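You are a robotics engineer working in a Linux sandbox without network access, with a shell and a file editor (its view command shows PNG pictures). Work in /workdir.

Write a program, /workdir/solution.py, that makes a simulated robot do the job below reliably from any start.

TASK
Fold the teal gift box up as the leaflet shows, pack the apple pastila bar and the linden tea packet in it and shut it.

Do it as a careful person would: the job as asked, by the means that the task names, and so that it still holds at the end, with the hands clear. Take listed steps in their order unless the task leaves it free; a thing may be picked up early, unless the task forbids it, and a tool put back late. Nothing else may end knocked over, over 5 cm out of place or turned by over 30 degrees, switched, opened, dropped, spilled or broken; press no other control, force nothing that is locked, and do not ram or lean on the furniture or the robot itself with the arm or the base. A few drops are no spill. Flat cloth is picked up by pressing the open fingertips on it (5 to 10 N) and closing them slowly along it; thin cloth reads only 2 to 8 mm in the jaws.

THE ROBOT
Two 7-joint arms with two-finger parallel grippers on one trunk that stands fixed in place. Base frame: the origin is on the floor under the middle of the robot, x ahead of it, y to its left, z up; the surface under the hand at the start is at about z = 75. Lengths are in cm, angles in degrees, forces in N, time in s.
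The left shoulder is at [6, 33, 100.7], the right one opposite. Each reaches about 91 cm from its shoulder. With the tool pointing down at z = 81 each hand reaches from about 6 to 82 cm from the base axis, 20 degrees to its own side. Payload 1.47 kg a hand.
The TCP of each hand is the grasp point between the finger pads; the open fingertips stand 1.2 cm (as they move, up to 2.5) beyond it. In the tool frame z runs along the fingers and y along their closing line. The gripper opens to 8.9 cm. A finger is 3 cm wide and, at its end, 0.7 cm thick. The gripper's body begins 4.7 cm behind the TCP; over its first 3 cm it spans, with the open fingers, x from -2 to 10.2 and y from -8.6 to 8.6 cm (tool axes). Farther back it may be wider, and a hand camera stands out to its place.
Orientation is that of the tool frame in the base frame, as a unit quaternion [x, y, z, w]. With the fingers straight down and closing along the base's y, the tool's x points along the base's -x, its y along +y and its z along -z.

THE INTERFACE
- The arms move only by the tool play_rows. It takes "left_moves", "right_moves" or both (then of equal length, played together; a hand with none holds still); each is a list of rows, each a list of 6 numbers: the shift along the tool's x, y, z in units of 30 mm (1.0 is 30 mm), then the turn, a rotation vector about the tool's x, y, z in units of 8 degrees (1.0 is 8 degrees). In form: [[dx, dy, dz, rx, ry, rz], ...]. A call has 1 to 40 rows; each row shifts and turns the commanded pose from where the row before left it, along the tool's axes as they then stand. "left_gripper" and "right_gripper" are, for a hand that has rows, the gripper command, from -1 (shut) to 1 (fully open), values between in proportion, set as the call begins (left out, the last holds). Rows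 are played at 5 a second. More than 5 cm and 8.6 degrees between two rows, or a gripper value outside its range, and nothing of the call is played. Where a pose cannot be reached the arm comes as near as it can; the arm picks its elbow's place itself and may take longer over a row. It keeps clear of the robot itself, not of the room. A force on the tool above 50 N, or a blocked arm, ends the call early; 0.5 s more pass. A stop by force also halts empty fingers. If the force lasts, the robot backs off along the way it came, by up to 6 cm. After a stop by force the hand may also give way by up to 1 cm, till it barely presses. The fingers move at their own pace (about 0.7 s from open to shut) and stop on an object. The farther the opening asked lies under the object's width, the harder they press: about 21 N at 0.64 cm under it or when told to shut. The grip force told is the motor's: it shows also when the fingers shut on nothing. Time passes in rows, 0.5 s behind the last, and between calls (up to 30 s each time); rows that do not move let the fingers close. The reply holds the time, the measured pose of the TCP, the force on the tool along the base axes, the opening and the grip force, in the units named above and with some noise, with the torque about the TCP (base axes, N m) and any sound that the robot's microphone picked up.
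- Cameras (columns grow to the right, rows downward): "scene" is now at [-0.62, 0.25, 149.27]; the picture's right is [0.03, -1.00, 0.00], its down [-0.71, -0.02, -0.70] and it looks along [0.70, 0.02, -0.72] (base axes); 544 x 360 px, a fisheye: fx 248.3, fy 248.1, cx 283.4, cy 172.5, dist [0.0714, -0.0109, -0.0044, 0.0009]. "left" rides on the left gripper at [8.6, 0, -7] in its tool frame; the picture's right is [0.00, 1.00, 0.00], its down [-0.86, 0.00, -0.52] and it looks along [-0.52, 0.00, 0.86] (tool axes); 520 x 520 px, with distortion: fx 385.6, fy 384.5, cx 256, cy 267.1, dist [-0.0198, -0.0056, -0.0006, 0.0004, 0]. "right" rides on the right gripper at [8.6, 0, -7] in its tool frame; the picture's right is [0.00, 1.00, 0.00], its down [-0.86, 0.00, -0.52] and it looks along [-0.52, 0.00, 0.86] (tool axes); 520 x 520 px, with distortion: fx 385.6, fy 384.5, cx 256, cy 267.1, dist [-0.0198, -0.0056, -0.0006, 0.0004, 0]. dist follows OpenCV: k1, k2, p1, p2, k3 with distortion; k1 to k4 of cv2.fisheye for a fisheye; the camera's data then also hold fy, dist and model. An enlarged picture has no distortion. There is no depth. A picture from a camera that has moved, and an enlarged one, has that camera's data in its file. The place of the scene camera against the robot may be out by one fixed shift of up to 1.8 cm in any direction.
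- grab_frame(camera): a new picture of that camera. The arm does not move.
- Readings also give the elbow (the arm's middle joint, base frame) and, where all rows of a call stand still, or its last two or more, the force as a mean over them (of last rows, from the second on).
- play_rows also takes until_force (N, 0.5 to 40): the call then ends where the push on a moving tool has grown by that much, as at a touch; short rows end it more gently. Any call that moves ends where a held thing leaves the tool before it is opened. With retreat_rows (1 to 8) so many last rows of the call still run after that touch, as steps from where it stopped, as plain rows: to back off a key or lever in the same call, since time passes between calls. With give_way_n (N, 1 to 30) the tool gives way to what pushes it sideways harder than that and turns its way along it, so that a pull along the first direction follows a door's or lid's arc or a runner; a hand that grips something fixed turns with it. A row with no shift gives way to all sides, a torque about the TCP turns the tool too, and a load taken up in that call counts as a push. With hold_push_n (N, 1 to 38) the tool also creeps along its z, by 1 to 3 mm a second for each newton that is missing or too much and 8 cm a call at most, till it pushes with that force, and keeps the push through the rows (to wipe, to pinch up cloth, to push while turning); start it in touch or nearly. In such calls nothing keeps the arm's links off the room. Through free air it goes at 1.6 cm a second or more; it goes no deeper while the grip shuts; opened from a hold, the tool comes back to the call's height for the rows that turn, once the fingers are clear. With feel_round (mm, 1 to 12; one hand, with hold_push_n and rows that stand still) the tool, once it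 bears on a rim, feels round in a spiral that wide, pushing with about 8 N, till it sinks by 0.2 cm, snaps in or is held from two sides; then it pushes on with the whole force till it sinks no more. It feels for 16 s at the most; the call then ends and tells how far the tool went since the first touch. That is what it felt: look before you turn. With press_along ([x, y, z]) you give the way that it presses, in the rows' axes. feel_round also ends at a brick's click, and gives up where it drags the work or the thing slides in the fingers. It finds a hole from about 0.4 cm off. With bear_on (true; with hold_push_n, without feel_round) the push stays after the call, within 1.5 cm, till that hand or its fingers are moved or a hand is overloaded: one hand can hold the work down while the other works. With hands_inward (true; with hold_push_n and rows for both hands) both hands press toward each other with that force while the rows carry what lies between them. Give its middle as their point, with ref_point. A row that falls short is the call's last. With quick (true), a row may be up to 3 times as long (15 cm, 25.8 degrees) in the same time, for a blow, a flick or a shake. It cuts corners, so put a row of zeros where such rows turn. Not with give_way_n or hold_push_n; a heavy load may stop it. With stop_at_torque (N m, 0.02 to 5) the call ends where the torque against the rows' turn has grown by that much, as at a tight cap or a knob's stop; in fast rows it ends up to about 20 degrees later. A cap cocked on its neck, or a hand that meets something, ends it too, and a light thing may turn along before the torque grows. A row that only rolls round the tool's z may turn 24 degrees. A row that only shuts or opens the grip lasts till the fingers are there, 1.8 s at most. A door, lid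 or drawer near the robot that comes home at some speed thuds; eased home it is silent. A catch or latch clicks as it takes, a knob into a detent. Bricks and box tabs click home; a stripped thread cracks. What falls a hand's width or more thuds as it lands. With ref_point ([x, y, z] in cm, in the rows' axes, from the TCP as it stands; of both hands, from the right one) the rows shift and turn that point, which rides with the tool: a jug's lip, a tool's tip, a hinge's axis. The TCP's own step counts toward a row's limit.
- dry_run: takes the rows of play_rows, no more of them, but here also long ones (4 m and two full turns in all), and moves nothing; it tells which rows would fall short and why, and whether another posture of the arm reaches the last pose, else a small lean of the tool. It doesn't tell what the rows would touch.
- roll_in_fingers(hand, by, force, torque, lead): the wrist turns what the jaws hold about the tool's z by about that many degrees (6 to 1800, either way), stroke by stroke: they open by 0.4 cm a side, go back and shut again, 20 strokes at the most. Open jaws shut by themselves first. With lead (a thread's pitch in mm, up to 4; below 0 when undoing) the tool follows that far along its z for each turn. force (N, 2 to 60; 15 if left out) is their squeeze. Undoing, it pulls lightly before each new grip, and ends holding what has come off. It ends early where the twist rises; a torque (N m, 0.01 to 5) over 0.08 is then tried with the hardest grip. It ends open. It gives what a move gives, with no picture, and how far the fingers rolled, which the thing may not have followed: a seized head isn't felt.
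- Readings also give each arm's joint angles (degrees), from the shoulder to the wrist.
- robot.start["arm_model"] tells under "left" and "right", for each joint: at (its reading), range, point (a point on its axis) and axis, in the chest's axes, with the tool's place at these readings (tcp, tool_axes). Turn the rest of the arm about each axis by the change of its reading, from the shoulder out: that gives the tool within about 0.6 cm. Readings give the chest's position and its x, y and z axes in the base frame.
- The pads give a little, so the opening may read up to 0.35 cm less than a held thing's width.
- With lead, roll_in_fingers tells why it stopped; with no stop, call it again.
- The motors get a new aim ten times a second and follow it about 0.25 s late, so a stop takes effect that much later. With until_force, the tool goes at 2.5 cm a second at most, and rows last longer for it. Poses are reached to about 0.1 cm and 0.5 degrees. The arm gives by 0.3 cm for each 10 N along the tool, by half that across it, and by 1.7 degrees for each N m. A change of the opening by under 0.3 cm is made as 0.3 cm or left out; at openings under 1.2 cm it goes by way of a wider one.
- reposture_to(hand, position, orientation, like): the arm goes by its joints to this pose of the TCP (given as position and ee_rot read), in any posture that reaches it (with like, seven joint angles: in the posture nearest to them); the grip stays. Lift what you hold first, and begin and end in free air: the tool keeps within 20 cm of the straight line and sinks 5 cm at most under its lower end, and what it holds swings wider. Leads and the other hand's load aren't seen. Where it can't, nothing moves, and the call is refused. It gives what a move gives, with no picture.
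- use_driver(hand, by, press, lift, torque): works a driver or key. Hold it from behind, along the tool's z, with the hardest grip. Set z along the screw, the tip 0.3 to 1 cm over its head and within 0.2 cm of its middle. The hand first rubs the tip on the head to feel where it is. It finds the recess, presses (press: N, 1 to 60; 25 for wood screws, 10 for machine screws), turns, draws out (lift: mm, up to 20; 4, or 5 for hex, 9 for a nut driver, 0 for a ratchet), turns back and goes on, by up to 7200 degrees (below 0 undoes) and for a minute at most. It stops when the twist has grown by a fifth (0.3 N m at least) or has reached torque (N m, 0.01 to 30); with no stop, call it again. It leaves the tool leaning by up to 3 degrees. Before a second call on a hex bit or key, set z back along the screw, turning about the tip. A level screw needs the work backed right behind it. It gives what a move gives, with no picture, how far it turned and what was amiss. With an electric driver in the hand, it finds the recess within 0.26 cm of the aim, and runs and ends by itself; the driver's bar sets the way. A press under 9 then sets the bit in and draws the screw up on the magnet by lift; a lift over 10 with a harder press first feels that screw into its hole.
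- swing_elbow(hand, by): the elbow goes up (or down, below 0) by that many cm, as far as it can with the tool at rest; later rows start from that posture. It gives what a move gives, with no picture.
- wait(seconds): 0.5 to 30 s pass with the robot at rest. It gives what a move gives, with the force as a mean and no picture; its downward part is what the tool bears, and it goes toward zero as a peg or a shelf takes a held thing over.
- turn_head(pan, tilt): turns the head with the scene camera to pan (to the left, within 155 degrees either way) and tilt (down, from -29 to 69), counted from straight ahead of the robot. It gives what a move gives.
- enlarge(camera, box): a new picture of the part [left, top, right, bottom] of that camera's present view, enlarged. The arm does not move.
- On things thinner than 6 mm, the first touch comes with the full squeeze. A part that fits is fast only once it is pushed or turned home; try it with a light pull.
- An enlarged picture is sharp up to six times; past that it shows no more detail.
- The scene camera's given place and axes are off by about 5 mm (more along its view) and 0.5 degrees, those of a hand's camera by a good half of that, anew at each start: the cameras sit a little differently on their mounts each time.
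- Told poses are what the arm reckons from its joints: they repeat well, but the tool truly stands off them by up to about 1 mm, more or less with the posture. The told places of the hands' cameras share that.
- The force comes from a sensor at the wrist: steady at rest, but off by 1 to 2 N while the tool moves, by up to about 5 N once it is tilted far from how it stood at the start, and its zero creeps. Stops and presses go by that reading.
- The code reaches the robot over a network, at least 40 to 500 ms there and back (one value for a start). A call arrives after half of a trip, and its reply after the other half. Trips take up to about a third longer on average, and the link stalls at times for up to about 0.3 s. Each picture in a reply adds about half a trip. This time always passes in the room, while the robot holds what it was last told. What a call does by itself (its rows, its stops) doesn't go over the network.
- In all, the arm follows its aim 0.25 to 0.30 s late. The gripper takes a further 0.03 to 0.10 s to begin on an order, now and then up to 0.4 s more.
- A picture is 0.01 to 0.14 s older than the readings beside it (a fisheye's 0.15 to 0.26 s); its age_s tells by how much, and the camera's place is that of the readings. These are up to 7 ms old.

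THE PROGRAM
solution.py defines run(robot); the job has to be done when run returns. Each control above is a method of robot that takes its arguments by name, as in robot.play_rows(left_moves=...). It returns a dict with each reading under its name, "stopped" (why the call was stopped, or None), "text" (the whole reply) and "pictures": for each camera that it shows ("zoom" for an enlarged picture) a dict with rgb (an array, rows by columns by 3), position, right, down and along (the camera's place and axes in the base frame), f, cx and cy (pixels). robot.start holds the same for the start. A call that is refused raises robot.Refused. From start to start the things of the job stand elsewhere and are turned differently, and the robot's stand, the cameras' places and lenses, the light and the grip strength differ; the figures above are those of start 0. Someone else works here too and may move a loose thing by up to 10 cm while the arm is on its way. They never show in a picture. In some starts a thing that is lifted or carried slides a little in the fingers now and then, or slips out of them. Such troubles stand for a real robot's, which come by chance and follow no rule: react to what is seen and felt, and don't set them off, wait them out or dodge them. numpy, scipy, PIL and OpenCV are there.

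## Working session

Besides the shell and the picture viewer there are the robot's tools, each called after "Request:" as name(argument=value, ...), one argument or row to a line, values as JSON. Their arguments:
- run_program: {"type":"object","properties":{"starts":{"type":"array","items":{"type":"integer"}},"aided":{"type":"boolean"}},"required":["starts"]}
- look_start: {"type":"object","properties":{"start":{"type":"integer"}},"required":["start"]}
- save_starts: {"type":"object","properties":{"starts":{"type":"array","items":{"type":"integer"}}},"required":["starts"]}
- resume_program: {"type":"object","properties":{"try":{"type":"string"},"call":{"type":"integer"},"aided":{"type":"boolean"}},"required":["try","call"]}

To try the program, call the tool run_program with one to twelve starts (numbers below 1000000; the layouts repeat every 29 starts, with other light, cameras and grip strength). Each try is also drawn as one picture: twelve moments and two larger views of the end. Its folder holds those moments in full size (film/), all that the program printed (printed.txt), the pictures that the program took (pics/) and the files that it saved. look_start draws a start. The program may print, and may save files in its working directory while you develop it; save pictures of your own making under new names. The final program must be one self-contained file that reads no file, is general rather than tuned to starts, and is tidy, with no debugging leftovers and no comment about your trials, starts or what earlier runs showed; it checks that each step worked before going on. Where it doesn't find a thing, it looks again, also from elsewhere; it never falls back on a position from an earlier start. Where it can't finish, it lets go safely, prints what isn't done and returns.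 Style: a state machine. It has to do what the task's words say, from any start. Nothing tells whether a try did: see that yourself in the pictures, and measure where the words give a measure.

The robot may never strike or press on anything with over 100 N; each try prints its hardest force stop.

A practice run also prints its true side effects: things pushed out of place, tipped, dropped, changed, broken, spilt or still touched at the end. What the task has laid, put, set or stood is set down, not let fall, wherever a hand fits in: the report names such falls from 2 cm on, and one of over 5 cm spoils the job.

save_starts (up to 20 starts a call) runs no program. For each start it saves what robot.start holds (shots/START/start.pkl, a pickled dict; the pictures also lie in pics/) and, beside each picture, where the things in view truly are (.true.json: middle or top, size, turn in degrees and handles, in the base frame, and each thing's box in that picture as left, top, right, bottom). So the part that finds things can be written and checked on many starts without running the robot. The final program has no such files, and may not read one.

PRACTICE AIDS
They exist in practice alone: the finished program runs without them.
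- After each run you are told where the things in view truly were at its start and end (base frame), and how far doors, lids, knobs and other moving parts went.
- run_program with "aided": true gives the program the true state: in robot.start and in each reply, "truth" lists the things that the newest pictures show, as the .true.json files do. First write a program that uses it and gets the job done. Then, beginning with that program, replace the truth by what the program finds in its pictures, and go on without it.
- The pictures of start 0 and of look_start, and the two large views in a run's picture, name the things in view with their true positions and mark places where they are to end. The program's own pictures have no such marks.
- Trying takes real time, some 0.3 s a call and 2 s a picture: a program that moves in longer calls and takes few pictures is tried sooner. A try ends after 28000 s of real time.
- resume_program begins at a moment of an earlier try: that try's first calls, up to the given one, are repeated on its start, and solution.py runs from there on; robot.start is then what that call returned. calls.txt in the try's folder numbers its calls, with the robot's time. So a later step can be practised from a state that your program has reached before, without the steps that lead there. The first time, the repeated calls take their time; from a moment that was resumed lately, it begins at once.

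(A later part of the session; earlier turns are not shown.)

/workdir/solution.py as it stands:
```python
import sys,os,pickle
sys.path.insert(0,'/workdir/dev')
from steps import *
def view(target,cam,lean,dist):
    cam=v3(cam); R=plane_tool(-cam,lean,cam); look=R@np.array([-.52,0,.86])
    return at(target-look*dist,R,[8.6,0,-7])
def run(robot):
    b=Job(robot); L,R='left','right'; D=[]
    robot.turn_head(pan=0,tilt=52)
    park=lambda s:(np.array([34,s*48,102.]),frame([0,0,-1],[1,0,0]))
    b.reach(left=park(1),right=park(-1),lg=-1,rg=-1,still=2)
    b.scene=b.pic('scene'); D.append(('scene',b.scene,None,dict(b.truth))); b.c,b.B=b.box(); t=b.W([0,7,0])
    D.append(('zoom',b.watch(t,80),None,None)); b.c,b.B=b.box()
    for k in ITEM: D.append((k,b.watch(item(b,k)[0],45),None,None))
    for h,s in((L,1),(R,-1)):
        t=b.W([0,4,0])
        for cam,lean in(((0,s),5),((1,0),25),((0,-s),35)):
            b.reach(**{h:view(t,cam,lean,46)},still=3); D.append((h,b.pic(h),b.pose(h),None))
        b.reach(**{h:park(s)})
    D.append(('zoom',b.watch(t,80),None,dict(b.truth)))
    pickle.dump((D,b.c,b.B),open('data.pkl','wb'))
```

```bash
cd /workdir; cat dev/steps.py; cat dev/geo.py; cat dev/vis.py; cat dev/p
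```

```text
from prim import *
ITEM={'bar':('apple pastila bar',4.0),'tea':('linden tea packet',5.2)}
def item(b,k):
    t=b.truth[ITEM[k][0]]; return np.array(t['centre'],float),t['yaw']
def down(yaw,h):
    R=min((frame([0,0,-1],rz(yaw+a)[:,0]) for a in(0,180)),key=lambda R:-R[0,0]); return R
def pick(b,h,k):
    c,yaw=item(b,k); w=ITEM[k][1]; R=down(yaw,h); p=np.array([*c[:2],75.3+tip(w)])
    b.reach(**{h:(p+UP*8,R),h[0]+'g':(w+2.5)/8.9*2-1}); b.mv(h,(p,R),step=2); b.grip(h,w-.35,4)
    print('pick',k,b.last[h+'_gripper_width'],b.last[h+'_grasp_force'],end=' | '); b.mv(h,(p+UP*3,R)); return p,R
def shift(b,h,k,xy):
    p,R=pick(b,h,k); q=np.array([*xy,p[2]]); b.mv(h,[(q+UP*3,R),(q+UP*.1,R)]); b.grip(h,ITEM[k][1]+2,3); b.rise(h,8)
def handle(b,h,x,cam,lean=0,a=88,w=4):
    R=rx(90-a)@tool((lean,0),cam); t=np.radians(a); u=np.array([0,-np.cos(t),np.sin(t)]); p=v3((x,-5.4))+UP*.15+u*3.9
    b.reach(**{h:b.P(p+u*5,R),h[0]+'g':w/8.9*2-1}); b.mv(h,b.P(p,R),step=2); b.grip(h,0,4)
def padof(R,d,w): return [0,np.sign(R[:,1]@v3(d))*w/2,tip(w)]
def ray(H,d,r,a): t=np.radians(a); return v3(H)+UP*.15+r*(v3(d)*np.cos(t)+UP*np.sin(t))
def back(b,K,F,cam):
    H=v3((0,-5.4))+UP*.15; HB=(0,5.4); d=(0,1); w=6
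    b.turn(F,H,(-1,0),-53,still=2); b.log('up',F)
    R=plane_tool(d,52,cam); pad=padof(R,d,w)
    b.reach(**{K:b.P((0,31,4),R,pad),K[0]+'g':w/8.9*2-1}); b.mv(K,[b.P((0,31,1.0),R,pad),b.P((0,25,1.0),R,pad)],step=1.5); b.log('in',K)
    b.turn(F,H,(-1,0),45,still=2); b.log('back',F)
    b.grip(F,4,3); b.rise(F,5,-b.cmd[F][1][:,2]); b.log('free'); b.locate([0,0,0])
    R0=tool((0,-20),(0,-1)); P=b.over((0,-2.0),R0,5,.8); ax=-P[1][:,2]
    b.reach(**{F:(P[0]+ax*9,P[1]),F[0]+'g':5/8.9*2-1}); b.mv(F,P,step=2); b.push(F,P,22,-UP,still=6,bear_on=True); b.log('held',F); b.locate([0,0,0]); b.watch(b.W([0,14,5]),22)
    for a0,a1 in((4,50),(50,85),(85,98),(98,48)):
        b.mv(K,[b.P(ray(HB,d,19.3,a),R,pad) for a in np.linspace(a0,a1,8)],step=2); b.log(a1,K)
    b.mv(K,b.P(ray(HB,d,26,40),R,pad)); b.log('rel',F); print()
    R=plane_tool(d,55,cam)
    b.mv(K,[b.P((0,24,5),R,BALL),b.ball(HB,d,5.2,45,R)],w=0); b.log('near',K); b.locate([0,0,0]); b.watch(b.W([0,8,5]),22)
    b.arc(K,HB,d,5.2,45,75,R); R=plane_tool(d,45,cam)
    for a0,a1 in((80,100),(100,125),(125,140),(140,150),(150,160)): b.arc(K,HB,d,4.8,a0,a1,R,still=2); b.log(a1,K)
    b.r.wait(seconds=10)
    b.arc(K,HB,d,4.8,160,70,R); b.log('rest',F)
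    b.mv(K,b.P((0,20,3),plane_tool(d,55,cam),BALL)); b.mv(K,b.P((0,26,8),R,BALL)); b.park(K)
    b.rise(F,12,ax); b.locate([0,0,0]); b.log('end')
def carry(b,h,xy,yaw):
    y0=np.degrees(np.arctan2(b.B[1,0],b.B[0,0])); a=(yaw-y0+180)%360-180; n=int(abs(a)/5)+2; P=b.cmd[h]; d=np.array([*xy,75])-b.c
    b.mv(h,[(Q[0]+d*i/n,Q[1]) for i in range(1,n+1) for Q in[about(P,b.c,UP,a*i/n)]],step=2,still=2); b.locate([0,0,0])
def ear(b,h,s,t,end=(-3,3.1)):
    P=lambda u,v,l,z=1.4:b.P((s*(8.5+u),t*(5.5-v),z),tool((s*l,0),(0,-1)))
    b.reach(**{h:P(9,-3,48,8),h[0]+'g':-1}); b.mv(h,[P(8,-3,48),P(3.5,-3,48)],step=2); b.watch(b.W([s*10,t*4,3]),14)
    for u,v,l in((3.2,-1,48),(2.2,1,48),(.4,3,44),(-1.8,3.6,30),(*end,27)):
        b.mv(h,P(u,v,l),step=1)
    b.r.wait(seconds=3)
    b.mv(h,[P(-1.8,3.6,27),P(.5,3.2,40),P(4,3,48),P(7,3,48,6)],step=1.5); b.log('ear',h,only=('F','B','Lfe','Lbe','Rfe','Rbe'))
def wingup(b,h,g,s):
    d=(s,0); w=6.2; HS=(s*8.83,0); cam=(0,-1); m=lambda x,z:v3((s*x,0,z))
    b.turn(g,(-s*8.83,0,0),(0,-s),8,still=2); b.watch(b.W([s*14,0,3]),16); b.log('roll',g,SIDE[s])
    R=plane_tool(d,52,cam); pad=padof(R,d,w)
    b.reach(**{h:b.P(m(25,4),R,pad),h[0]+'g':w/8.9*2-1}); b.mv(h,[b.P(m(25,1),R,pad),b.P(m(19.3,1),R,pad)],step=1.5)
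    b.turn(g,(-s*8.83,0,0),(0,-s),-8)
    b.mv(h,[b.P(ray(HS,d,10.5,a),R,pad) for a in np.linspace(5,90,14)],step=1.5); b.log(90,h,SIDE[s])
    b.mv(h,[b.P(ray((s*8.5,0,6.5),d,4.2,a)+UP*.3,R,pad) for a in np.linspace(90,165,11)],step=1); b.log(165,h,SIDE[s])
    b.mv(h,[b.P(m(x,z),R,pad) for x,z in((7,10),(12,10.5),(21,10))],step=2); b.log('rel',h,SIDE[s]); print()
def rollin(b,h,g,s,sq=True):
    d=(s,0); cam=(0,-1); w=3.5
    def P(x,z,l,w=w):
        R=plane_tool(d,l,cam); return b.P(v3((s*x,0,z)),R,padof(R,d,w))
    b.mv(h,P(21,5,52),w=w,still=2); b.mv(h,[P(17,4.6,52),P(12,5.3,52)],step=1.5); b.log('up',h,SIDE[s])
    for x,z,l in((10,5.6,52),(9.2,5.6,45),(9.1,5.5,28),(9.1,5.3,12)):
        b.mv(h,P(x,z,l),step=.4,turn=3,still=2); b.log(l,h,SIDE[s])
    if sq: square(b,g); b.log('sq',h,SIDE[s])
    b.mv(h,[P(9.1,5,0),P(9.1,2.8,0),P(9.05,1,0)],step=.4,turn=3,still=2); b.log('low',h,SIDE[s])
    for w in(2.4,1.5,0): b.mv(h,P(9.05,1,0,max(w,1)),w=w,step=.3,still=4)
    b.log(f"sq {b.last[h+'_gripper_width']}",h,SIDE[s])
    b.grip(h,3,4); b.rise(h,7); b.log('open',h,only=SIDE[s])
def wall(b,h,s,lean=0,y=0):
    R=tool((0,-lean),(0,-1)); ax=-R[:,2]; p=v3((s*8.5,y,2.5))
    b.reach(**{h:b.P(p+ax*7,R),h[0]+'g':3.5/8.9*2-1}); b.mv(h,b.P(p,R),step=2); b.grip(h,0,4)
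def put(b,h,k,p,cam):
    c,yaw=item(b,k); P,R=pick(b,h,k); w=ITEM[k][1]; b.mv(h,(P+UP*12,R))
    R=tool((0,0),cam); Q=lambda z:b.P((p[0],p[1],z),R,[0,0,tip(w)])
    b.reach(**{h:Q(11)}); b.mv(h,Q(p[2]+1.2),step=1.5); b.mv(h,Q(p[2]-.3),step=.2,until_force=3); b.log(f'put {b.loc(h)[2]:.1f}',h); say(b)
    b.grip(h,w+.7,4); b.rise(h,10)
def say(b):
    ex=[x[:120] for x in b.extra(b.last) if 'stops so far' not in x]
    if ex: print(ex,end=' ')
def tuckin(b,h,s):
    d=(s,0); w=6.2; cam=(0,-1); m=lambda x,z:v3((s*x,0,z)); R=plane_tool(d,52,cam); pad=padof(R,d,w)
    b.mv(h,b.P(m(9.1,4.3),R,pad),step=1)
    for l,w,z in((35,5.8,4.3),(18,5.4,4.3),(0,4.8,4),(0,4.2,2.8),(0,3,2.8),(0,2,2.8),(0,0,2.8),(0,0,2),(0,0,1)):
        R=plane_tool(d,l,cam); pad=padof(R,d,max(w,1)); b.mv(h,b.P(m(9.0,z),R,pad),w=w,step=.5,turn=4,still=3); say(b)
        if w<5: b.log(f'{w},{z}',h,only=SIDE[s])
    print(b.last[h+'_gripper_width']); b.grip(h,3,4); b.log('open',h,only=SIDE[s])
SIDE={s:[k+x for x in('o','t','i')]+['B','F'] for s,k in((1,'R'),(-1,'L'))}
def clamp(b,h,s,y=.4):
    R=tool((0,0),(0,-1)); P=lambda z:b.P((s*8.5,y,z),R)
    b.reach(**{h:P(9),h[0]+'g':3/8.9*2-1}); b.mv(h,P(2.9),step=2); b.grip(h,0,4); b.log('clamp',h,'BF')
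def square(b,h):
    z=lambda:b.pose(h)[0][2]-75-2.42
    for i in range(8):
        b.rise(h,min(.9,z()-.7),-UP)
        if z()<1.0 or b.Fb(h)[2]>38: break
    b.rise(h,(b.Fb(h)[2]-8)*.05); b.log(f'square {z():.1f}',h); print()

def overtop(b,h,s,first=True):
    d=(s,0); cam=(0,-1); m=lambda x,z:v3((s*x,0,z)); w=6.2; R=plane_tool(d,52,cam); pad=padof(R,d,w)
    if first: b.mv(h,[b.P(m(14,10),R,pad),b.P(m(22,8),R,pad)],step=2); b.log('rel',h,SIDE[s])
    P=lambda x,z,l:b.P(m(x,z),plane_tool(d,l,cam),BALL)
    b.mv(h,P(21,6,50),w=0,still=2); b.mv(h,[P(16,5.5,50),P(13,7.5,50),P(10.3,8.3,48)],step=1.5); b.log('up',h,SIDE[s])
    for x,z,l in((9.2,8.9,38),(8,8.9,25),(7,8.3,12),(6.6,7.5,0),(6.4,6.8,-8),(6.4,6.2,-15),(6.5,5.6,-20),(6.6,5.1,-22)):
        b.mv(h,P(x,z,l),step=.4,turn=3,still=2); b.log(z,h,SIDE[s])
    b.mv(h,[P(6.4,7,-8),P(7,8.6,12),P(9.2,9.2,38),P(13,8.5,50),P(20,7,50)],step=1.5); b.log('rel',h,SIDE[s]); print()
    b.mv(h,b.P(m(19,4.3),R,pad),w=w,still=2)
def straddle(b,h,s):
    d=(s,0); w=6.2; cam=(0,-1); m=lambda x,z:v3((s*x,0,z)); R=plane_tool(d,52,cam); pad=padof(R,d,w)
    b.mv(h,b.P(m(9.1,4.3),R,pad),step=1,w=w)
    for l,w,z in((35,5.8,4.3),(18,5.4,4.3),(0,4.8,4),(0,4.2,2.8),(0,3,2.8),(0,2,2.8),(0,0,2.8)):
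        R=plane_tool(d,l,cam); pad=padof(R,d,max(w,1)); b.mv(h,b.P(m(9.0,z),R,pad),w=w,step=.5,turn=4,still=3)
        if w<5: b.log(f'{w}',h,only=SIDE[s])
    b.grip(h,3,4); b.rise(h,6); b.log('open',h,only=SIDE[s])
def click(b,h,s):
    R=tool((0,0),(0,-1)); b.mv(h,b.P((s*8.3,0,8),R),w=0,still=3); b.mv(h,b.P((s*8.3,0,7),R))
    r=b.push(h,b.cmd[h],36,-UP,still=12); b.log('press',h,SIDE[s]); say(b); b.rise(h,4); b.log('up',h,SIDE[s]); print()
EX=np.array([1.,0,0]); HL=np.array([0,5.4,6.46])
def lidframe(phi):
    t=np.radians(phi); return np.array([0,np.cos(t),np.sin(t)]),np.array([0,-np.sin(t),np.cos(t)])
def cs(a): return np.cos(np.radians(a)),np.sin(np.radians(a))
def wingpose(s,phi,th,r=1.8,back=0,tau=40,l=5.6):
    u,n=lidframe(phi); c,k=cs(th); e=c*s*EX+k*n; c,k=cs(tau); m=c*e+k*u
    return HL+s*7.7*EX+u*l+e*r+m*back,frame(-m,k*e-c*u)
def tuckpose(s,phi,th,r=1.5,back=0,tau=20):
    u,n=lidframe(phi); c,k=cs(th); e=c*u+k*n; c,k=cs(tau); m=c*e+k*s*EX
    return HL+u*10.44+e*r+m*back,frame(-m,c*s*EX-k*e)
def pinchpose(s,phi,deep,w,off,tuck=False):
    u,n=lidframe(phi); c,k=cs(10)
    if tuck: c,k=cs(20); m=c*u+k*s*EX; return HL+u*(10.44-deep)+n*(w/2-off),frame(-m,c*s*EX-k*u)
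    m=c*s*EX+k*u; return HL+s*(7.7-deep)*EX+u*5.4+n*(w/2-off),frame(-m,c*u-k*s*EX)
def lidpt(phi,x,l,n):
    u,m=lidframe(phi); return HL+x*EX+l*u+n*m
def wgrip(s,phi,th,back=0,tau=55,r=2.3,l=6):
    return at(*wingpose(s,phi,th,r,back,tau,l),TIP)
def wpinch(s,phi,x,n,w,tau=28,l=5.2):
    """front pad's tip at (x,l,n) of the lid"""
    u,m=lidframe(phi); c,k=cs(tau); R=frame(-(c*s*EX+k*u),k*s*EX-c*u)
    return at(lidpt(phi,s*x,l,n),R,[0,np.sign(R[:,1]@m)*w/2,tip(w)])
def tuckpt(phi,th,r,out):
    u,n=lidframe(phi); e,m=lidframe(phi+th); return HL+u*10.44+e*r-m*out
def tball(s,phi,th,r,lean):
    return at(tuckpt(phi,th,r,1.3)-s*1.0*EX,tool((0,lean),(s,0)),BALL)
def vhold(s,phi,th,w,tilt=0):
    """open jaws astride the tuck's crease"""
    u,n=lidframe(phi); e,m=lidframe(phi+th); z=unit(e-u); r=(w/2-.18)/np.sin(np.radians(90-th/2))
    R=rx(-tilt)@frame(z,s*EX); p=HL+u*(10.44-r)-n*.15
    return at(p,R,[0,np.sign(R[1,1])*w/2,tip(w)])

def backstop(s,gap,z=3.):
    R=frame(-unit([s*.5,.55,.72]),(s,0,0))
    return at([0,5.55+gap+1.0,z],R,BALL)
import numpy as np,cv2
from scipy.spatial import ConvexHull
from scipy.spatial.transform import Rotation as Rot
Z=np.array([0,0,1.])
def _panels():
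    P={'floor':(None,None,None,[(-8.83,-5.4),(8.83,-5.4),(8.83,5.4),(-8.83,5.4)]),
     'front':('floor',(0,-5.4),(0,-1),[(-8.5,-5.4),(-8.5,-11.65),(8.5,-11.65),(8.5,-5.4)]),
     'back':('floor',(0,5.4),(0,1),[(-8.5,5.4),(8.5,5.4),(8.5,11.71),(-8.5,11.71)]),
     'lid':('back',(0,11.71),(0,1),[(-7.7,11.71),(7.7,11.71),(7.7,22.15),(-7.7,22.15)]),
     'tuck':('lid',(0,22.15),(0,1),[(-7.25,22.15),(7.25,22.15),(7.25,25.8),(6.7,27.2),(5.3,27.8),(-5.3,27.8),(-6.7,27.2),(-7.25,25.8)])}
    for s,n in((1,'R'),(-1,'L')):
        m=lambda q:[(s*x,y) for x,y in q]
        for t,w in((-1,'front'),(1,'back')):
            P[n+w]=(w,(s*8.5,0),(s,0),m([(8.5,t*5.7),(13.45,t*5.7),(13.45,t*10.2),(12.2,t*11.45),(8.5,t*11.45)]))
        P[n+'outer']=('floor',(s*8.83,0),(s,0),m([(8.83,-5.55),(15.13,-5.55),(15.13,5.55),(8.83,5.55)]))
        P[n+'top']=(n+'outer',(s*15.13,0),(s,0),m([(15.13,-5.3),(15.81,-5.3),(15.81,5.3),(15.13,5.3)]))
        P[n+'inner']=(n+'top',(s*15.81,0),(s,0),m([(15.81,-5.15),(21.85,-4.85),(21.85,4.85),(15.81,5.15)]))
        P[n+'wing']=('lid',(s*7.7,0),(s,0),m([(7.7,11.8),(13.1,16.3),(13.1,19.5),(7.7,21.4)]))
    return P
PANELS=_panels()
def frames(A):
    F={'floor':(np.eye(3),np.zeros(3))}
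    for n,(par,h,d,_) in PANELS.items():
        if par is None: continue
        h=np.array([*h,.15]); Q=Rot.from_rotvec(np.cross([*d,0],Z)*np.radians(A.get(n,0))).as_matrix(); R,t=F[par]
        F[n]=(R@Q,t+R@(h-Q@h))
    return F
def polys(A):
    F=frames(A); return {n:np.c_[np.array(p[3]),np.full(len(p[3]),.15)]@F[n][0].T+F[n][1] for n,p in PANELS.items()}
_S={}
def _samp(n):
    if n not in _S:
        q=np.array(PANELS[n][3],float); o=[a+(b-a)*t for a,b in zip(q,np.roll(q,-1,0)) for t in np.linspace(0,1,int(np.linalg.norm(b-a)/.3)+2)]
        g=[(x,y) for x in np.arange(q[:,0].min(),q[:,0].max(),.4) for y in np.arange(q[:,1].min(),q[:,1].max(),.4) if cv2.pointPolygonTest(q.astype(np.float32),(x,y),False)>0]
        o=np.array(o+g); _S[n]=np.c_[o,np.full(len(o),.15)]
    return _S[n]
def cloud(A,names=None):
    F=frames(A); return {n:_samp(n)@F[n][0].T+F[n][1] for n in (names or PANELS)}
def tip(w): return 1.2-4.204+np.sqrt(5.5**2-(3.5465-(8.89-w)/2)**2)
_H={}
def hand(w):
    w=round(w,1)
    if w in _H: return _H[w]
    t=tip(w); parts={}
    pr=lambda yz,x0,x1:np.array([(x,y,z) for y,z in yz for x in(x0,x1)])
    circ=lambda c,r:[(c[0]+r*np.cos(a),c[1]+r*np.sin(a)) for a in np.arange(8)*np.pi/4]
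    for s,n in((1,'+'),(-1,'-')):
        parts['f'+n]=pr([(s*(w/2+u),t-v) for u,v in[(0,0),(.48,0),(1.25,.7),(3.4,5.6),(3.4,6.6),(2.4,7),(.3,5),(0,4)]],-1.5,1.5)
        parts['k'+n]=pr(circ((s*(w/2+2.6),t-6.1),.9)+circ((s*3.5,-9.1),1.2)+circ((s*(w/2+1.1),t-4.6),.7)+circ((s*2,-7.6),.8),-1.5,1.5)
    parts['body']=np.r_[pr([(-3.5,-6.5),(3.5,-6.5)],-2,2),pr([(-5.2,-9),(5.2,-9),(-4.5,-15),(4.5,-15)],-3.75,3.75)]
    parts['cam']=np.r_[pr([(-2.1,-4.7),(2.1,-4.7),(-2.1,-9.5),(2.1,-9.5)],6.8,10.2)]
    parts['stalk']=np.r_[pr([(-1,-8),(1,-8)],7,9.5),pr([(-1,-17),(1,-17),(-1,-14),(1,-14)],3,4.5)]
    parts['wrist']=np.array([(x,y,z) for x,y in circ((0,0),4.8) for z in(-15,-32)])
    out={}
    for n,v in parts.items():
        h=ConvexHull(v); E=np.unique(h.equations.round(4),axis=0)
        pts=np.concatenate([v[a]+(v[b]-v[a])*np.linspace(0,1,int(np.linalg.norm(v[b]-v[a])/.7)+2)[:,None] for s in h.simplices for a,b in((s[0],s[1]),(s[1],s[2]),(s[0],s[2]))])
        out[n]=(v,E,np.unique(pts.round(1),axis=0))
    _H[w]=out; return out
def dist(pose,w,pts):
    p,R=pose; l=(pts-p)@R; return min(((l@E[:,:3].T+E[:,3]).max(1).min(),n) for n,(v,E,_) in hand(w).items())
def hpts(pose,w): return np.concatenate([x[2] for x in hand(w).values()])@pose[1].T+pose[0]
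def clear(pose,w,A,skip=()):
    return sorted((round(d-.15,1),n,k) for n,c in cloud(A).items() if n not in skip for d,k in[dist(pose,w,c)])
def hh(a,wa,b,wb): return min(dist(a,wa,hpts(b,wb)),dist(b,wb,hpts(a,wa)))
def draw(states,views=((0,2),(1,2),(0,1)),res=7,file='pics/m.png',lim={0:(-28,28),1:(-25,31),2:(-2,32)}):
    rows=[]
    for A,hands in states:
        ims=[]
        for i,j in views:
            im=np.full((int(56*res) if (0,1) in views else int(34*res),int(56*res),3),255,np.uint8)
            px=lambda q:np.c_[(q[:,i]-lim[i][0])*res,im.shape[0]-(q[:,j]-lim[j][0])*res].astype(np.int32)
            if j==2: cv2.polylines(im,[px(np.array([[-30,-30,0],[35,35,0.]]))],0,(200,150,100))
            for q in polys(A).values(): cv2.polylines(im,[px(q)],1,(110,130,0),1,cv2.LINE_AA)
            for k,((p,R),w) in enumerate(hands):
                for v,_,_ in hand(w).values(): cv2.polylines(im,[cv2.convexHull(px(v@R.T+p))],1,((0,0,220),(200,0,0))[k%2],1,cv2.LINE_AA)
            ims.append(im)
        rows.append(np.hstack(ims))
    per=max(1,3//len(views)*1) if len(views)>1 else 4
    while len(rows)%per: rows.append(rows[0]*0+255)
    cv2.imwrite(file,np.vstack([np.hstack(rows[i:i+per]) for i in range(0,len(rows),per)]))
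import sys,pickle,time
for f in('a_base','b_model','c_vision'): exec(open(f'/workdir/src/{f}.py').read())
np.set_printoptions(precision=2,suppress=True,linewidth=200)
def state0(x,y,yaw,z=75.): return {**{k:0. for k in PANELS if k!='floor'},**{k:0. for v in LENS_ERRORS.values() for k in v},'x':x,'y':y,'z':z,'yaw':yaw}
def overlay(v,st,S=1.5):
    e=Edges(v,st).search(.4); im=cv2.resize(np.uint8(v.rgb[...,::-1]),None,fx=S,fy=S,interpolation=cv2.INTER_CUBIC)
    for p,f,g,u in zip(e.pixels,e.found,e.gap,e.unhidden):
        cv2.circle(im,tuple(int(round((c+.5)*S-.5)) for c in p),1,(0,255,0) if f and abs(g)<.2*e.scale else (0,0,255) if u else (255,0,255),-1)
    return im
def grid(ims,cols,size=520,file='/workdir/pics/m.png'):
    ims=[cv2.resize(i,(size,size)) for i in ims]
    while len(ims)%cols: ims.append(ims[0]*0)
    cv2.imwrite(file,np.vstack([np.hstack(ims[i:i+cols]) for i in range(0,len(ims),cols)]))
#!/bin/bash
d=$(ls -d /workdir/runs/*/ | tail -1); echo $d; cut -c1-${2:-230} $d/printed.txt | tail -${1:-60}; tail -1 $d/calls.txt
```

```bash
cd /workdir; for r in 032 039 054 055 056 058; do echo "=== $r"; d=$(ls -d runs/${r}_* | head -1); cat $d/solution.py; echo '--- printed'; cat $d/printed.txt | head -c 3500; done
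```

```text
=== 032
import sys,os
sys.path.insert(0,'/workdir/dev')
from prim import *
def run(robot):
    b=Job(robot); b.locate()
    K,F=('left','right') if b.B[1,1]>0 else ('right','left'); far=np.sign(b.B[0,0]); cam=(far,0)
    x0=3.
    b.mv(F,(b.cmd[F][0]+[0,-15,0],b.cmd[F][1]))
    b.hold(K,(x0,.5),tool((0,45),cam),f=30)
    b.watch(b.W([0,-7,0]),30)
    h=F; d=v3((0,-1)); r=6.25
    R,pad,z0=b.flift(h,d,(x0,-11.65),cam,10,2.2)
    print()
    H=v3((x0,-5.4))
    for a,drop in((28,.3),(38,.6),(50,.6),(70,.6),(90,.6)):
        t=np.radians(a); b.mv(h,b.P(H+d*(r*np.cos(t)+.15)+UP*(r*np.sin(t)-drop),R,pad),step=.5,still=2); b.log(a,h)
    R=plane_tool(d,0,cam)
    b.mv(h,b.P(H+UP*4.1+d*-1.4,R,[0,0,2.42]),step=.5,still=2); b.log('down',h)
    b.mv(h,b.P(H+UP*4.1,R,[0,0,2.42]),w=0,step=.3,still=4); b.log('grip',h); print(b.last[h+'_gripper_width'],b.Mb(h))
    b.park(K); b.log('free',h)
    b.watch(b.W([0,-5,0]),30)
    a=90
    for a1 in(110,130,145,157,90):
        b.turn(h,H+UP*.15,(-1,0),a1-a,still=2); a=a1; b.log(f'{a} {b.Mb(h)[0]:.2f}',h)
    b.grip(h,4,3); b.log('rest'); print()
    for a1 in(65,50,35):
        b.grip(h,0,3); b.turn(h,H+UP*.15,(-1,0),a1-90,still=2); b.log(f'{a1} {b.Mb(h)[0]:.2f}',h); b.turn(h,H+UP*.15,(-1,0),90-a1); b.grip(h,6,3); b.log('rest')
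--- printed
z0=0.06 e=0.19:[-0.8 -9.2 1.4] d0.3,-0.2,-0 |   ! right err [ 0.19 -0.72 -1.46] ['stopped in row 4 (right hand): the held thing left the tool; the commanded pose is now the measured one']
0.1:[ 0.6 -2.3 0.3] d0.3,-0.2,-0 | 1.6:[ 1.4 -9.5 -1.6] F14 d0.3,-0.2,-0 | 2.3:[ 0.7 -8.8 -0.9] F20 d0.3,-0.2,-0 | 
28:[-0.5 -9.4 0.1] F24 d0.3,-0.2,-0 | 38:[ -1.8 -10.9 2.3] F32 d0.3,-0.2,-0 | 50:[ -4.4 -11.1 6. ] F45 d0.3,-0.2,-0 | 70:[-6.4 -8.1 11.9] F68 d0.3,-0.2,-0 | 90:[-1.2 -2. 3.8] F97 d0.3,-0.2,-0 | down:[ 0.1 -2.7 1.7] F96 d0.3,-0.2,-0 | grip:[-2.4 -7.8 4.5] F93 d0.3,-0.2,-0 | 0.36 [-0.47 -0.05 -0.02]
  ! left err [-0.32  0.01 -1.99] []
SHORT t 49.9 | l [54.52 -1.39 79.38] F [ 0.6 -0.3  0.2] w 0.0 g 22.1 | r [55.98 -8.2  81.75] F [ 0.  -1.8  4.4] w 0.29 g 25.2
[ 38.   30.2 -10.8 115.1  89.8  37.4 -35.8]
Traceback (most recent call last):
  File "solution.py", line 20, in run
    b.park(K); b.log('free',h)
    ~~~~~~^^^
  File "/workdir/dev/prim.py", line 75, in _park
    P=s.cmd[h]; s.mv(h,(P[0]+UP*up,P[1]))
                ~~~~^^^^^^^^^^^^^^^^^^^^^
  File "/workdir/dev/prim.py", line 30, in mv
    return s.go(**{h:way},**kw)
           ~~~~^^^^^^^^^^^^^^^^
  File "/workdir/dev/lib.py", line 60, in go
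    if not r['stopped'] and e>1 and 'hold_push_n' not in kw and 'give_way_n' not in kw: s.show('SHORT'); print(s.q(h)); raise RuntimeError('short')
                                                                                                                        ^^^^^^^^^^^^^^^^^^^^^^^^^^^
RuntimeError: short
=== 039
import sys,os
sys.path.insert(0,'/workdir/dev')
from steps import *
def run(robot):
    b=Job(robot); K,F='left','right'; cam=(1,0)
    b.locate(); b.locate([0,0,0]); b.rebase(F)
    back(b,K,F,cam); print()
    handle(b,F,4.5,cam,lean=12,a=84); b.turn(F,v3((0,-5.4))+UP*.15,(-1,0),6)
    carry(b,F,(52,0),-90)
    ear(b,K,-1,-1); ear(b,K,-1,1)
--- printed
up:[-0.6 0.3 0.8] F42 Rfe-4 Lfe-4 tilt5 | in:[ 0.5 -0.2 0.3] F42 Rfe-4 Lfe-4 tilt5 | back:[-0.4 -0.2 0.2] F85 Rfe-5 Lfe-5 tilt3 | free: F80 Rfe-5 Lfe-5 tilt3 | held:[-6.3 0.2 16.5] F80 Rfe-5 Lfe-5 B4 lid4 | 50:[ 1. 0.5 -0.5] F80 Rfe-5 Lfe-5 B41 lid12 T4 | 85:[-0.3 0.5 0.6] F80 Rfe-5 Lfe-5 B78 lid10 T3 | 98:[0.6 0.6 0.6] F80 Rfe-5 Lfe-5 B91 lid10 T3 | 48:[ 0.3 -0.3 0.3] F80 Rfe-5 Lfe-5 B47 lid2 T2 | rel:[-7.2 -0. 21.6] F80 Rfe-5 Lfe-5 B40 | 
near:[ 0.6 0.2 -0.2] F80 Rfe-5 Lfe-5 B59 | 100:[ 0.5 3.3 -1.4] F80 Rfe-5 Lfe-5 B97 | 125:[-0.8 6.7 2.6] F80 Rfe-5 Lfe-5 B118 lid-8 | 140:[-0.4 10.3 5.8] F80 Rfe-5 Lfe-5 B127 lid-25 d0.2,-0.5,-0 | 150:[-1.5 12.8 8.4] F81 Rfe-5 Lfe-5 B136 Rbe-3 Lbe-3 lid-41 d0.2,-0.5,-0 | 160:[-0.8 11.5 13.5] F81 Rfe-5 Lfe-5 B142 Rbe-14 Lbe-14 lid-51 d0.4,-0.9,-1 | rest:[-3. -4.8 21.7] F82 Rfe-5 Lfe-5 B85 Rbe-5 Lbe-5 lid-26 d0.4,-0.9,-1 | end: F81 Rfe-5 Lfe-5 B80 Rbe-5 Lbe-5 lid-26 | 
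3:[-0.3 -0.5 0. ] F89 Rfe-5 Lfe8 B74 Rbe-5 Lbe-5 | 2:[-0.5 -1.4 0.5] F89 Rfe-5 Lfe53 B74 Rbe-5 Lbe-5 | 0.2:[-1.7 -0.4 0.3] F90 Rfe-5 Lfe102 B74 Rbe-5 Lbe-5 | -1.8:[-0.2 1.2 0.6] F90 Rfe-5 Lfe138 B74 Rbe-5 Lbe-5 | -3:[-0.2 0.8 0.5] F90 Rfe-5 Lfe158 B74 Rbe-5 Lbe-5 | rest:[0.4 0.3 0.3] F90 Rfe-5 Lfe92 B74 Rbe-5 Lbe-5 lid-27 | 
3:[-0.7 1.9 0. ] F90 Rfe-5 Lfe92 B81 Rbe-5 Lbe11 | 2:[-0.5 2. 0.4] F90 Rfe-5 Lfe92 B85 Rbe-5 Lbe55 | 0.2:[-1.3 0.4 0.3] F90 Rfe-5 Lfe92 B85 Rbe-5 Lbe99 | -1.8:[-0.3 0. 0.7] F90 Rfe-5 Lfe92 B80 Rbe-5 Lbe134 | -3:[-0.4 -0.3 1.1] F90 Rfe-5 Lfe92 B75 Rbe-5 Lbe152 | rest:[0.4 0.3 0.4] F90 Rfe-5 Lfe92 B74 Rbe-5 Lbe89 lid-27 | 
=== 054
import sys,os
sys.path.insert(0,'/workdir/dev')
from steps import *
def run(robot):
    b=Job(robot); L,R='left','right'; H=v3((0,-5.4))+UP*.15
    b.locate(); b.locate([0,0,0]); b.rebase(L,R)
    handle(b,R,0,(1,0),a=82); b.turn(R,H,(-1,0),6); carry(b,R,(48,0),90); b.grip(R,4,3); b.rise(R,8); b.locate([0,0,0])
    handle(b,R,-4.5,(-1,0),lean=-15,a=82); b.turn(R,H,(-1,0),6); b.locate([0,0,0]); b.log('h')
    ear(b,L,1,-1); ear(b,L,1,1); b.locate([0,0,0])
    clamp(b,L,1); b.grip(R,3,3); b.rise(R,7); b.locate([0,0,0])
    ear(b,R,-1,-1); b.locate([0,0,0]); ear(b,R,-1,1); print(); b.locate([0,0,0])
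    wingup(b,R,L,-1); rollin(b,R,L,-1); print(b.q(L),b.q(R)); click(b,R,-1)
    b.grip(L,3,3); b.rise(L,8); b.locate([0,0,0]); handle(b,R,-4.5,(-1,0),lean=-20,a=89); b.locate([0,0,0])
    wingup(b,L,R,1); rollin(b,L,R,1,False); click(b,L,1)
    b.grip(R,3,3); b.park(R,(40,-45,105),8); b.park(L,(40,30,105)); b.locate(); b.log('free')
    put(b,R,'tea',(0,.2,.6),(0,-1)); b.park(R,(40,-45,105)); b.locate()
    put(b,L,'bar',(0,0,2.4),(1,0)); b.pic(L); b.park(L); b.locate([0,0,3]); b.log('end')
--- printed
h: F88 B77 Lfe-5 Rfe-5 lid-28 Lbe-11 Rbe-11 | ear:[-0.4 -0.6 0.1] F88 B76 Lfe-5 Rfe89 Lbe-11 Rbe-11 | ear:[-0.5 -0.4 0.3] F88 B76 Lfe-5 Rfe89 Lbe-11 Rbe87 | clamp:[-0.7 -0.4 0.3] F88 B76 | ear:[ 0.5 0.2 -0.3] F88 B76 Lfe84 Rfe91 Rbe90 |   ! right err [ 0.04 -0.    0.02] ['stopped in row 3 (left hand): the held thing left the tool; the commanded pose is now the measured one']
ear:[0.7 0.1 0.2] F80 B77 Lfe84 Rfe89 Lbe7 Rbe87 d8.0,-1.3,16 | 
roll:[-0.5 -0.1 0.4] F80 B77 | 90:[-0.2 -0.2 -0.4] F80 B77 d0.3,0.0,0 |   ! right err [ 0.51 -0.45  0.78] []
165:[-6.8 -0.8 9.6] F80 B77 d0.3,0.0,0 | rel:[-0.2 -0.3 0.1] F80 B77 d0.3,0.0,0 | 
up:[-0.2 -0.1 -0.3] F80 B77 d0.3,0.0,0 | 52:[ 0.4 0.2 -0.1] F80 B77 d0.3,0.0,0 | 45:[ 0.2 0. -0.4] F80 B77 d0.3,0.0,0 | 28:[-1.3 -0.5 0.4] F80 B77 d0.3,0.0,0 | 12:[-16.3 1.5 10.7] F80 B77 d0.3,0.0,0 | square 0.6:[16.1 1.9 4. ] F80 B77 Lfe83 Rfe89 lid-30 Lbe7 Rbe87 d0.3,0.0,0 | 
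sq:[-16.4 -2.2 -3.8] F80 B77 d0.3,0.0,0 |   ! right err [ 0.44 -1.45  3.87] ['right hand out of reach, approached as far as the arm can: row 4 (row 4: the arm would meet the other arm; sho']
SHORT t 339.0 | l [47.37 10.28 77.72] F [-6.3 19.1  0.3] w 0.0 g 22.1 | r [51.79  0.32 82.3 ] F [  6.9 -20.6   4.2] w 3.29 g 0.1
[ 72.1  35.5 -44.3 104.4  39.   53.3  -6.8]
Traceback (most recent call last):
  File "solution.py", line 12, in run
    wingup(b,R,L,-1); rollin(b,R,L,-1); print(b.q(L),b.q(R)); click(b,R,-1)
                      ~~~~~~^^^^^^^^^^
  File "/workdir/dev/steps.py", line 65, in rollin
    b.mv(h,[P(9.1,5,0),P(9.1,2.8,0),P(9.05,1,0)],step=.4,turn=3,still=2); b.log('low',h,SIDE[s])
    ~~~~^^^^^^^^^^^^^^^^^^^^^^^^^^^^^^^^^^^^^^^^^^^^^^^^^^^^^^^^^^^^^^^^
  File "/workdir/dev/prim.py", line 30, in mv
    return s.go(**{h:way},**kw)
           ~~~~^^^^^^^^^^^^^^^^
  File "/workdir/dev/lib.py", line 60, in go
    if not r['stopped'] and e>2.5 and 'hold_push_n' not in kw and 'give_way_n' not in kw: s.show('SHORT'); print(s.q(h)); raise RuntimeError('short')
                                                                                                                          ^^^^^^^^^^^^^^^^^^^^^^^^^^^
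RuntimeError: short
=== 055
import sys,os
sys.path.insert(0,'/workdir/dev')
from steps import *
def run(robot):
    b=Job(robot); L,R='left','right'; H=v3((0,-5.4))+UP*.15
    b.locate(); b.locate([0,0,0]); b.rebase(L,R)
    b.grip(R,3,3); b.rise(R,7); b.locate([0,0,0])
    handle(b,L,4.5,(1,0),lean=15,a=82); b.turn(L,H,(-1,0),6); b.rise(L,.6,-UP); b.locate([0,0,0]); b.log('h',L)
    ear(b,R,-1,-1); ear(b,R,-1,1); print()
    b.grip(L,3,3); b.rise(L,7); b.locate([0,0,0]); clamp(b,L,1,.3); b.locate([0,0,0])
    wingup(b,R,L,-1); rollin(b,R,L,-1); print(b.q(L),b.q(R)); click(b,R,-1)
    b.grip(L,3,3); b.rise(L,8); b.mv(L,b.P((18,0,12),tool((20,0),(0,-1)))); b.locate([0,0,0]); handle(b,R,-4.5,(-1,0),lean=-20,a=89); b.locate([0,0,0])
    wingup(b,L,R,1); rollin(b,L,R,1,False); click(b,L,1)
    b.grip(R,3,3); b.park(R,(40,-45,105),8); b.park(L,(40,30,105)); b.locate(); b.log('free')
    put(b,R,'tea',(0,.2,.6),(0,-1)); b.park(R,(40,-45,105)); b.locate()
    put(b,L,'bar',(0,0,2.4),(1,0)); b.pic(L); b.park(L); b.locate([0,0,3]); b.log('end')
--- printed
h:[ 1.4 2. 10.2] F88 Lfe-5 Rbe87 Rfe89 B76 Lbe-11 lid-28 | ear:[ 0.3 0.1 -0.2] F88 Lfe89 Rbe87 Rfe89 B76 Lbe-11 | ear:[ 0.1 0.2 -0.3] F88 Lfe89 Rbe87 Rfe89 B75 Lbe89 | 
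clamp:[-0.4 -0.3 0.2] F81 B75 | roll:[-0.4 0. 0.5] F81 B75 tilt8 | 90:[-0.4 0.2 -0.4] F81 Lo85 B75 Lt6 Li5 | 165:[-0.7 -0.1 1.8] F81 Lo93 B75 Lt52 Li13 | rel:[ 0.3 0.2 -0.3] F81 Lo48 B75 Lt23 | 
up:[-0.3 -0.1 -0.6] F81 Lo79 B75 Lt24 | 52:[-0.6 0.1 -0.1] F81 Lo90 B75 Lt27 Li2 | 45:[-1.6 0.2 0.4] F81 Lo92 B75 Lt38 Li5 | 28:[-1.8 1. 3.2] F81 Lo93 B75 Lt58 Li12 d0.3,-0.0,0 | 12:[-0.4 1.2 4.9] F81 Lo92 B75 Lt66 Li31 d0.3,-0.0,0 | square 0.8:[ 2.1 -2.9 6.6] F91 Lfe91 Rbe91 Lo90 Rfe91 B91 Lt75 Lbe92 Li26 | 
sq:[-0.1 0.4 2.2] F91 Lo90 B91 Lt75 Li26 | low:[ 1. -0.2 1. ] F91 Lo90 B91 Lt99 Li56 | sq 0.96:[0.3 1.3 2.8] F91 Lo90 B91 Lt70 Li110 | open:[0.3 0. 0. ] F91 Lo90 B91 Lt71 Li108 | [ 31.9  19.8  -2.  125.3   1.1  34.3  29.1] [ 77.4  18.  -49.2 121.3  18.2  48.   17. ]
  sound click, click
press:[-4.5 13.2 30.5] F91 Lo90 B91 Lt94 Li86 | ['heard: click, click'] up:[ 0.2 -0.1 -0.1] F91 Lo90 B91 Lt94 Li86 | 
roll:[ 0.5 0.1 -0.7] F90 B91 tilt8 | 90:[ 0.4 -0.2 0.4] F90 Ri6 Ro86 Rt6 | 165:[0.8 0.2 2. ] F90 Ri12 Ro90 Rt64 | rel:[-0.4 -0.2 0.4] F89 Ro47 B91 Rt30 | 
up:[ 0.4 -0.7 0.2] F89 Ro78 B91 Rt32 | 52:[ 0.3 -0.5 0.6] F89 Ro90 B91 Rt32 | 45:[ 0.5 -0.4 1.5] F89 Ri5 Ro90 B91 Rt50 | 28:[ 1.4 -0.5 2.2] F89 Ri9 Ro90 B91 Rt68 | 12:[-0.2 0.5 2.1] F89 Ri9 Ro90 B91 Rt90 | low:[-0.8 -0.4 2.1] F89 Ri54 Ro90 B91 Rt99 | sq 0.91:[-1.5 1. 4.6] F89 Ri109 Ro90 B91 Rt71 | open:[-0.2 -0.2 0.1] F89 Ri100 Ro90 Rt79 |   sound click, click
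press:[ 5.2 11.8 29.8] F90 Ri86 Ro90 B91 Rt94 | ['heard: click, click'] up:[-0.5 -0.2 0.3] F90 Ri86 Ro90 Rt93 | 
free: F90 Ri86 Ro90 Rbe90 Rfe90 B91 Lt93 Rt93 lid-28 | pick tea 5.16 7.6 | put 0.6:[ 0.4 -0. 0.4] F90 Lfe90 Ri86 Ro90 Rbe90 Lo90 Rfe90 B91 Lt93 Lbe90 Rt93 lid-28 | ['stopped in row 8 (right hand): the force on the tool changed by as much as was asked; the commanded pose now lies on the'] pick bar 4.01 16.7 | put 2.4:[-0.5 -0.1 0.1] F90 Lfe90 Ri86 Ro90 Rbe90 Lo90 Rfe90 B91 Lbe90 Rt93 lid-28 | ['stopped in row 8 (left hand): the force on the tool changed by as much as was asked; the commanded pose now lies on the '] end: F90 Ri86 Ro90 Rbe90 Rfe90 B90 Rt93 lid-28 | === 056
import sys,os
sys.path.insert(0,'/workdir/dev')
from steps import *
def run(robot):
    b=Job(robot); L,R='left','right'
    b.locate(); b.locate([0,0,3]); b.rebase(L,R)
    G=lambda w:dict(lg=w/8.9*2-1,rg=w/8.9*2-1)
    Wp=lambda P:(b.W(P[0]),b.B@P[1])
    two=lambda f:dict(left=[Wp(p) for p in f(1)],right=[Wp(p) for p in f(-1)])
    look=lambda t:(b.watch(b.W([0,5,10]),38),b.log(t,L,('lid','T','Lw','Rw')),print(b.Fb(R),end=' '))
    phi=90+b.truth['lid']['now']
    b.reach(left=Wp(wgrip(1,phi,0,7)),right=Wp(wgrip(-1,phi,0,7)),**G(5))
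    b.go(**two(lambda s:[wgrip(s,phi,0)]),step=2); b.go(**two(lambda s:[wgrip(s,phi,0)]),**G(0),still=3); look('grip')
    b.go(**two(lambda s:[wgrip(s,phi+(76-phi)*t,85*t) for t in np.linspace(0,1,12)[1:]]),still=2); look('85')
    b.go(**two(lambda s:[wgrip(s,76-8*t,85-37*t) for t in np.linspace(0,1,6)[1:]]),still=1)
    b.go(**two(lambda s:[wgrip(s,68,48)]),**G(3),still=2); b.go(**two(lambda s:[wgrip(s,68,48,7)])); look('rel'); print()
    phi=90+b.truth['lid']['now']
    b.go(**two(lambda s:[wpinch(s,phi,16,3.1,5.2)]),**G(5.2))
    for x in(8,4.8): b.go(**two(lambda s:[wpinch(s,phi,x,3.1,5.2)]),step=.7,still=1); look(x)
    b.go(**two(lambda s:[wpinch(s,phi,4.8,.45,.6)]),**G(0),step=.7,still=3); look('pinch'); print(b.last['left_gripper_width'],b.last['right_gripper_width'])
    robot.wait(seconds=10)
    b.go(right=Wp(wpinch(-1,phi,5.2,3.1,5.2)),rg=5.2/8.9*2-1,step=.7,still=2); b.go(right=Wp(wpinch(-1,phi,16,3.1,5.2)),step=1.5); look('Rfree')
    b.go(left=[Wp(wpinch(1,p,4.8,.45,.6)) for p in np.linspace(phi,115,9)],still=2); look('115')
--- printed
grip:[-0.1 -0.3 0.4] lid-28 | [0.37 0.01 0.12] 85:[-0.5 0.4 2.7] Rw85 lid-15 Lw84 | [-0.65  0.32 -0.31] rel:[-0.2 -0. 0.2] Rw43 lid-24 Lw42 | [ 0.4  0.2 -0.3] 
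8:[ 1.4 -0.4 1. ] Rw98 lid-26 Lw98 | [-1.4  1.1  0. ] 4.8:[ 0.3 -0.7 0.7] Rw132 lid-30 Lw135 | [-0.4  0.3  0.2] pinch:[-0.3 -0.2 0.4] Rw172 lid-26 Lw172 | [ 0.51  0.22 -0.18] 0.77 0.79
Rfree:[ 0.1 -0.3 0.2] Rw172 lid-26 Lw103 | [ 0.4  0.4 -0.5] 115:[-0.6 0. 0.9] Rw172 lid21 Lw103 d-0.3,0.0,-1 | [ 0.47  0.27 -0.38] === 058
import sys,os
sys.path.insert(0,'/workdir/dev')
from steps import *
def run(robot):
    b=Job(robot); L,R='left','right'
    b.locate(); b.locate([0,0,3]); b.rebase(L,R)
    Wp=lambda P:(b.W(P[0]),b.B@P[1])
    look=lambda t,h=R:(b.watch(b.W([0,0,9]),38),b.log(t,h,('lid','T')),say(b))
    phi=90+b.truth['lid']['now']
    P=tball(-1,phi,-35,4,10); b.mv(R,Wp(wpinch(-1,phi,20,3,0)),w=0); b.reach(right=Wp((P[0]+UP*5-EX*14,P[1]))); b.mv(R,[Wp((P[0]+UP*5,P[1])),Wp(P)])
    b.mv(R,[Wp(tball(-1,phi,t,3.8,10)) for t in np.linspace(-20,120,17)],step=1,still=2); look(120)
    b.mv(R,[Wp(tball(-1,phi,t,4.2,10)) for t in np.linspace(120,30,9)],step=1.5); look(30)
    w=4.3; P=vhold(-1,phi,122,w); b.mv(R,Wp((P[0]-P[1][:,2]*5,P[1])),step=1.5); b.grip(R,w,3); look('open')
    b.mv(R,Wp(vhold(-1,phi,100,w)),step=.6,still=2); look('V'); print()
    b.go(left=Wp(wpinch(1,phi,5.2,3.1,5.2)),lg=5.2/8.9*2-1,step=.7,still=2); b.go(left=Wp(wpinch(1,phi,20,3.1,5.2)),step=1.5); look('Lfree')
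    P=backstop(1,3); b.reach(left=Wp((P[0]+EX*16+UP*3,P[1])),lg=-1); b.mv(L,Wp(P)); b.mv(L,Wp(backstop(1,0)),step=1); look('stop',L)
    b.mv(R,Wp(vhold(-1,phi,122,w)),step=.6,still=2); look('V')
    for p0,p1 in((phi,132),(132,146),(146,157)):
        b.mv(R,[Wp(vhold(-1,p,122,w)) for p in np.linspace(p0,p1,5)],step=.6,turn=4,still=1); look(p1)
    print()
    b.mv(R,[Wp(vhold(-1,157+6*t,122,w,50*t)) for t in np.linspace(0,1,6)],step=.6,turn=6,still=1); look('tilt')
    b.mv(R,[Wp(vhold(-1,163+17*t,122,w,50+30*t)) for t in np.linspace(0,1,6)],step=.5,turn=6,still=3); look('down')
    b.rise(R,4); look('up'); robot.wait(seconds=5); look('later')
    b.mv(R,b.P((0,-3.5,9),tool((-10,0),(-1,0))),w=0,still=3); b.push(R,b.cmd[R],15,-UP,still=15); look('press'); b.rise(R,4); look('up'); robot.wait(seconds=20); look('later')
--- printed
120:[-0.6 -1.5 5.2] lid24 T111 d0.0,0.3,-0 | 30:[ 0. -0.1 -0.2] lid22 T58 | open:[ 0.3 0. -0.1] lid22 T58 | V:[0.5 0.6 3.4] lid23 T89 | 
Lfree:[ 0.1 -0.2 2.3] lid24 T89 d-0.1,0.4,0 | stop:[-1.1 2.3 1.6] lid21 T95 | V:[-0.3 -3.6 5.7] lid27 T115 | 132:[ 0.6 -4.7 4.5] lid46 T115 | 146:[ 0.8 -5.5 2.6] lid60 T115 | 157:[ 0. -5.4 1.1] lid71 T115 | 
tilt:[ 0.4 -0.9 4.1] lid69 T104 d-0.2,-0.3,-0 | down:[ 0. -0.1 2.4] lid89 T91 d-0.1,-0.3,-0 | up:[ 0.2 0.2 -0.1] lid89 T90 d-0.2,-0.3,-0 | later:[ 0.2 0.2 -0.1] lid89 T90 d-0.2,-0.3,-0 | press:[-1.3 3.2 10.6] lid91 T88 d-0.1,-0.4,-0 | up:[-0.1 -0. 0. ] lid91 T88 d-0.1,-0.4,-0 | later:[-0.1 -0. 0. ] lid91 T88 d-0.1,-0.4,-0 | 
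```

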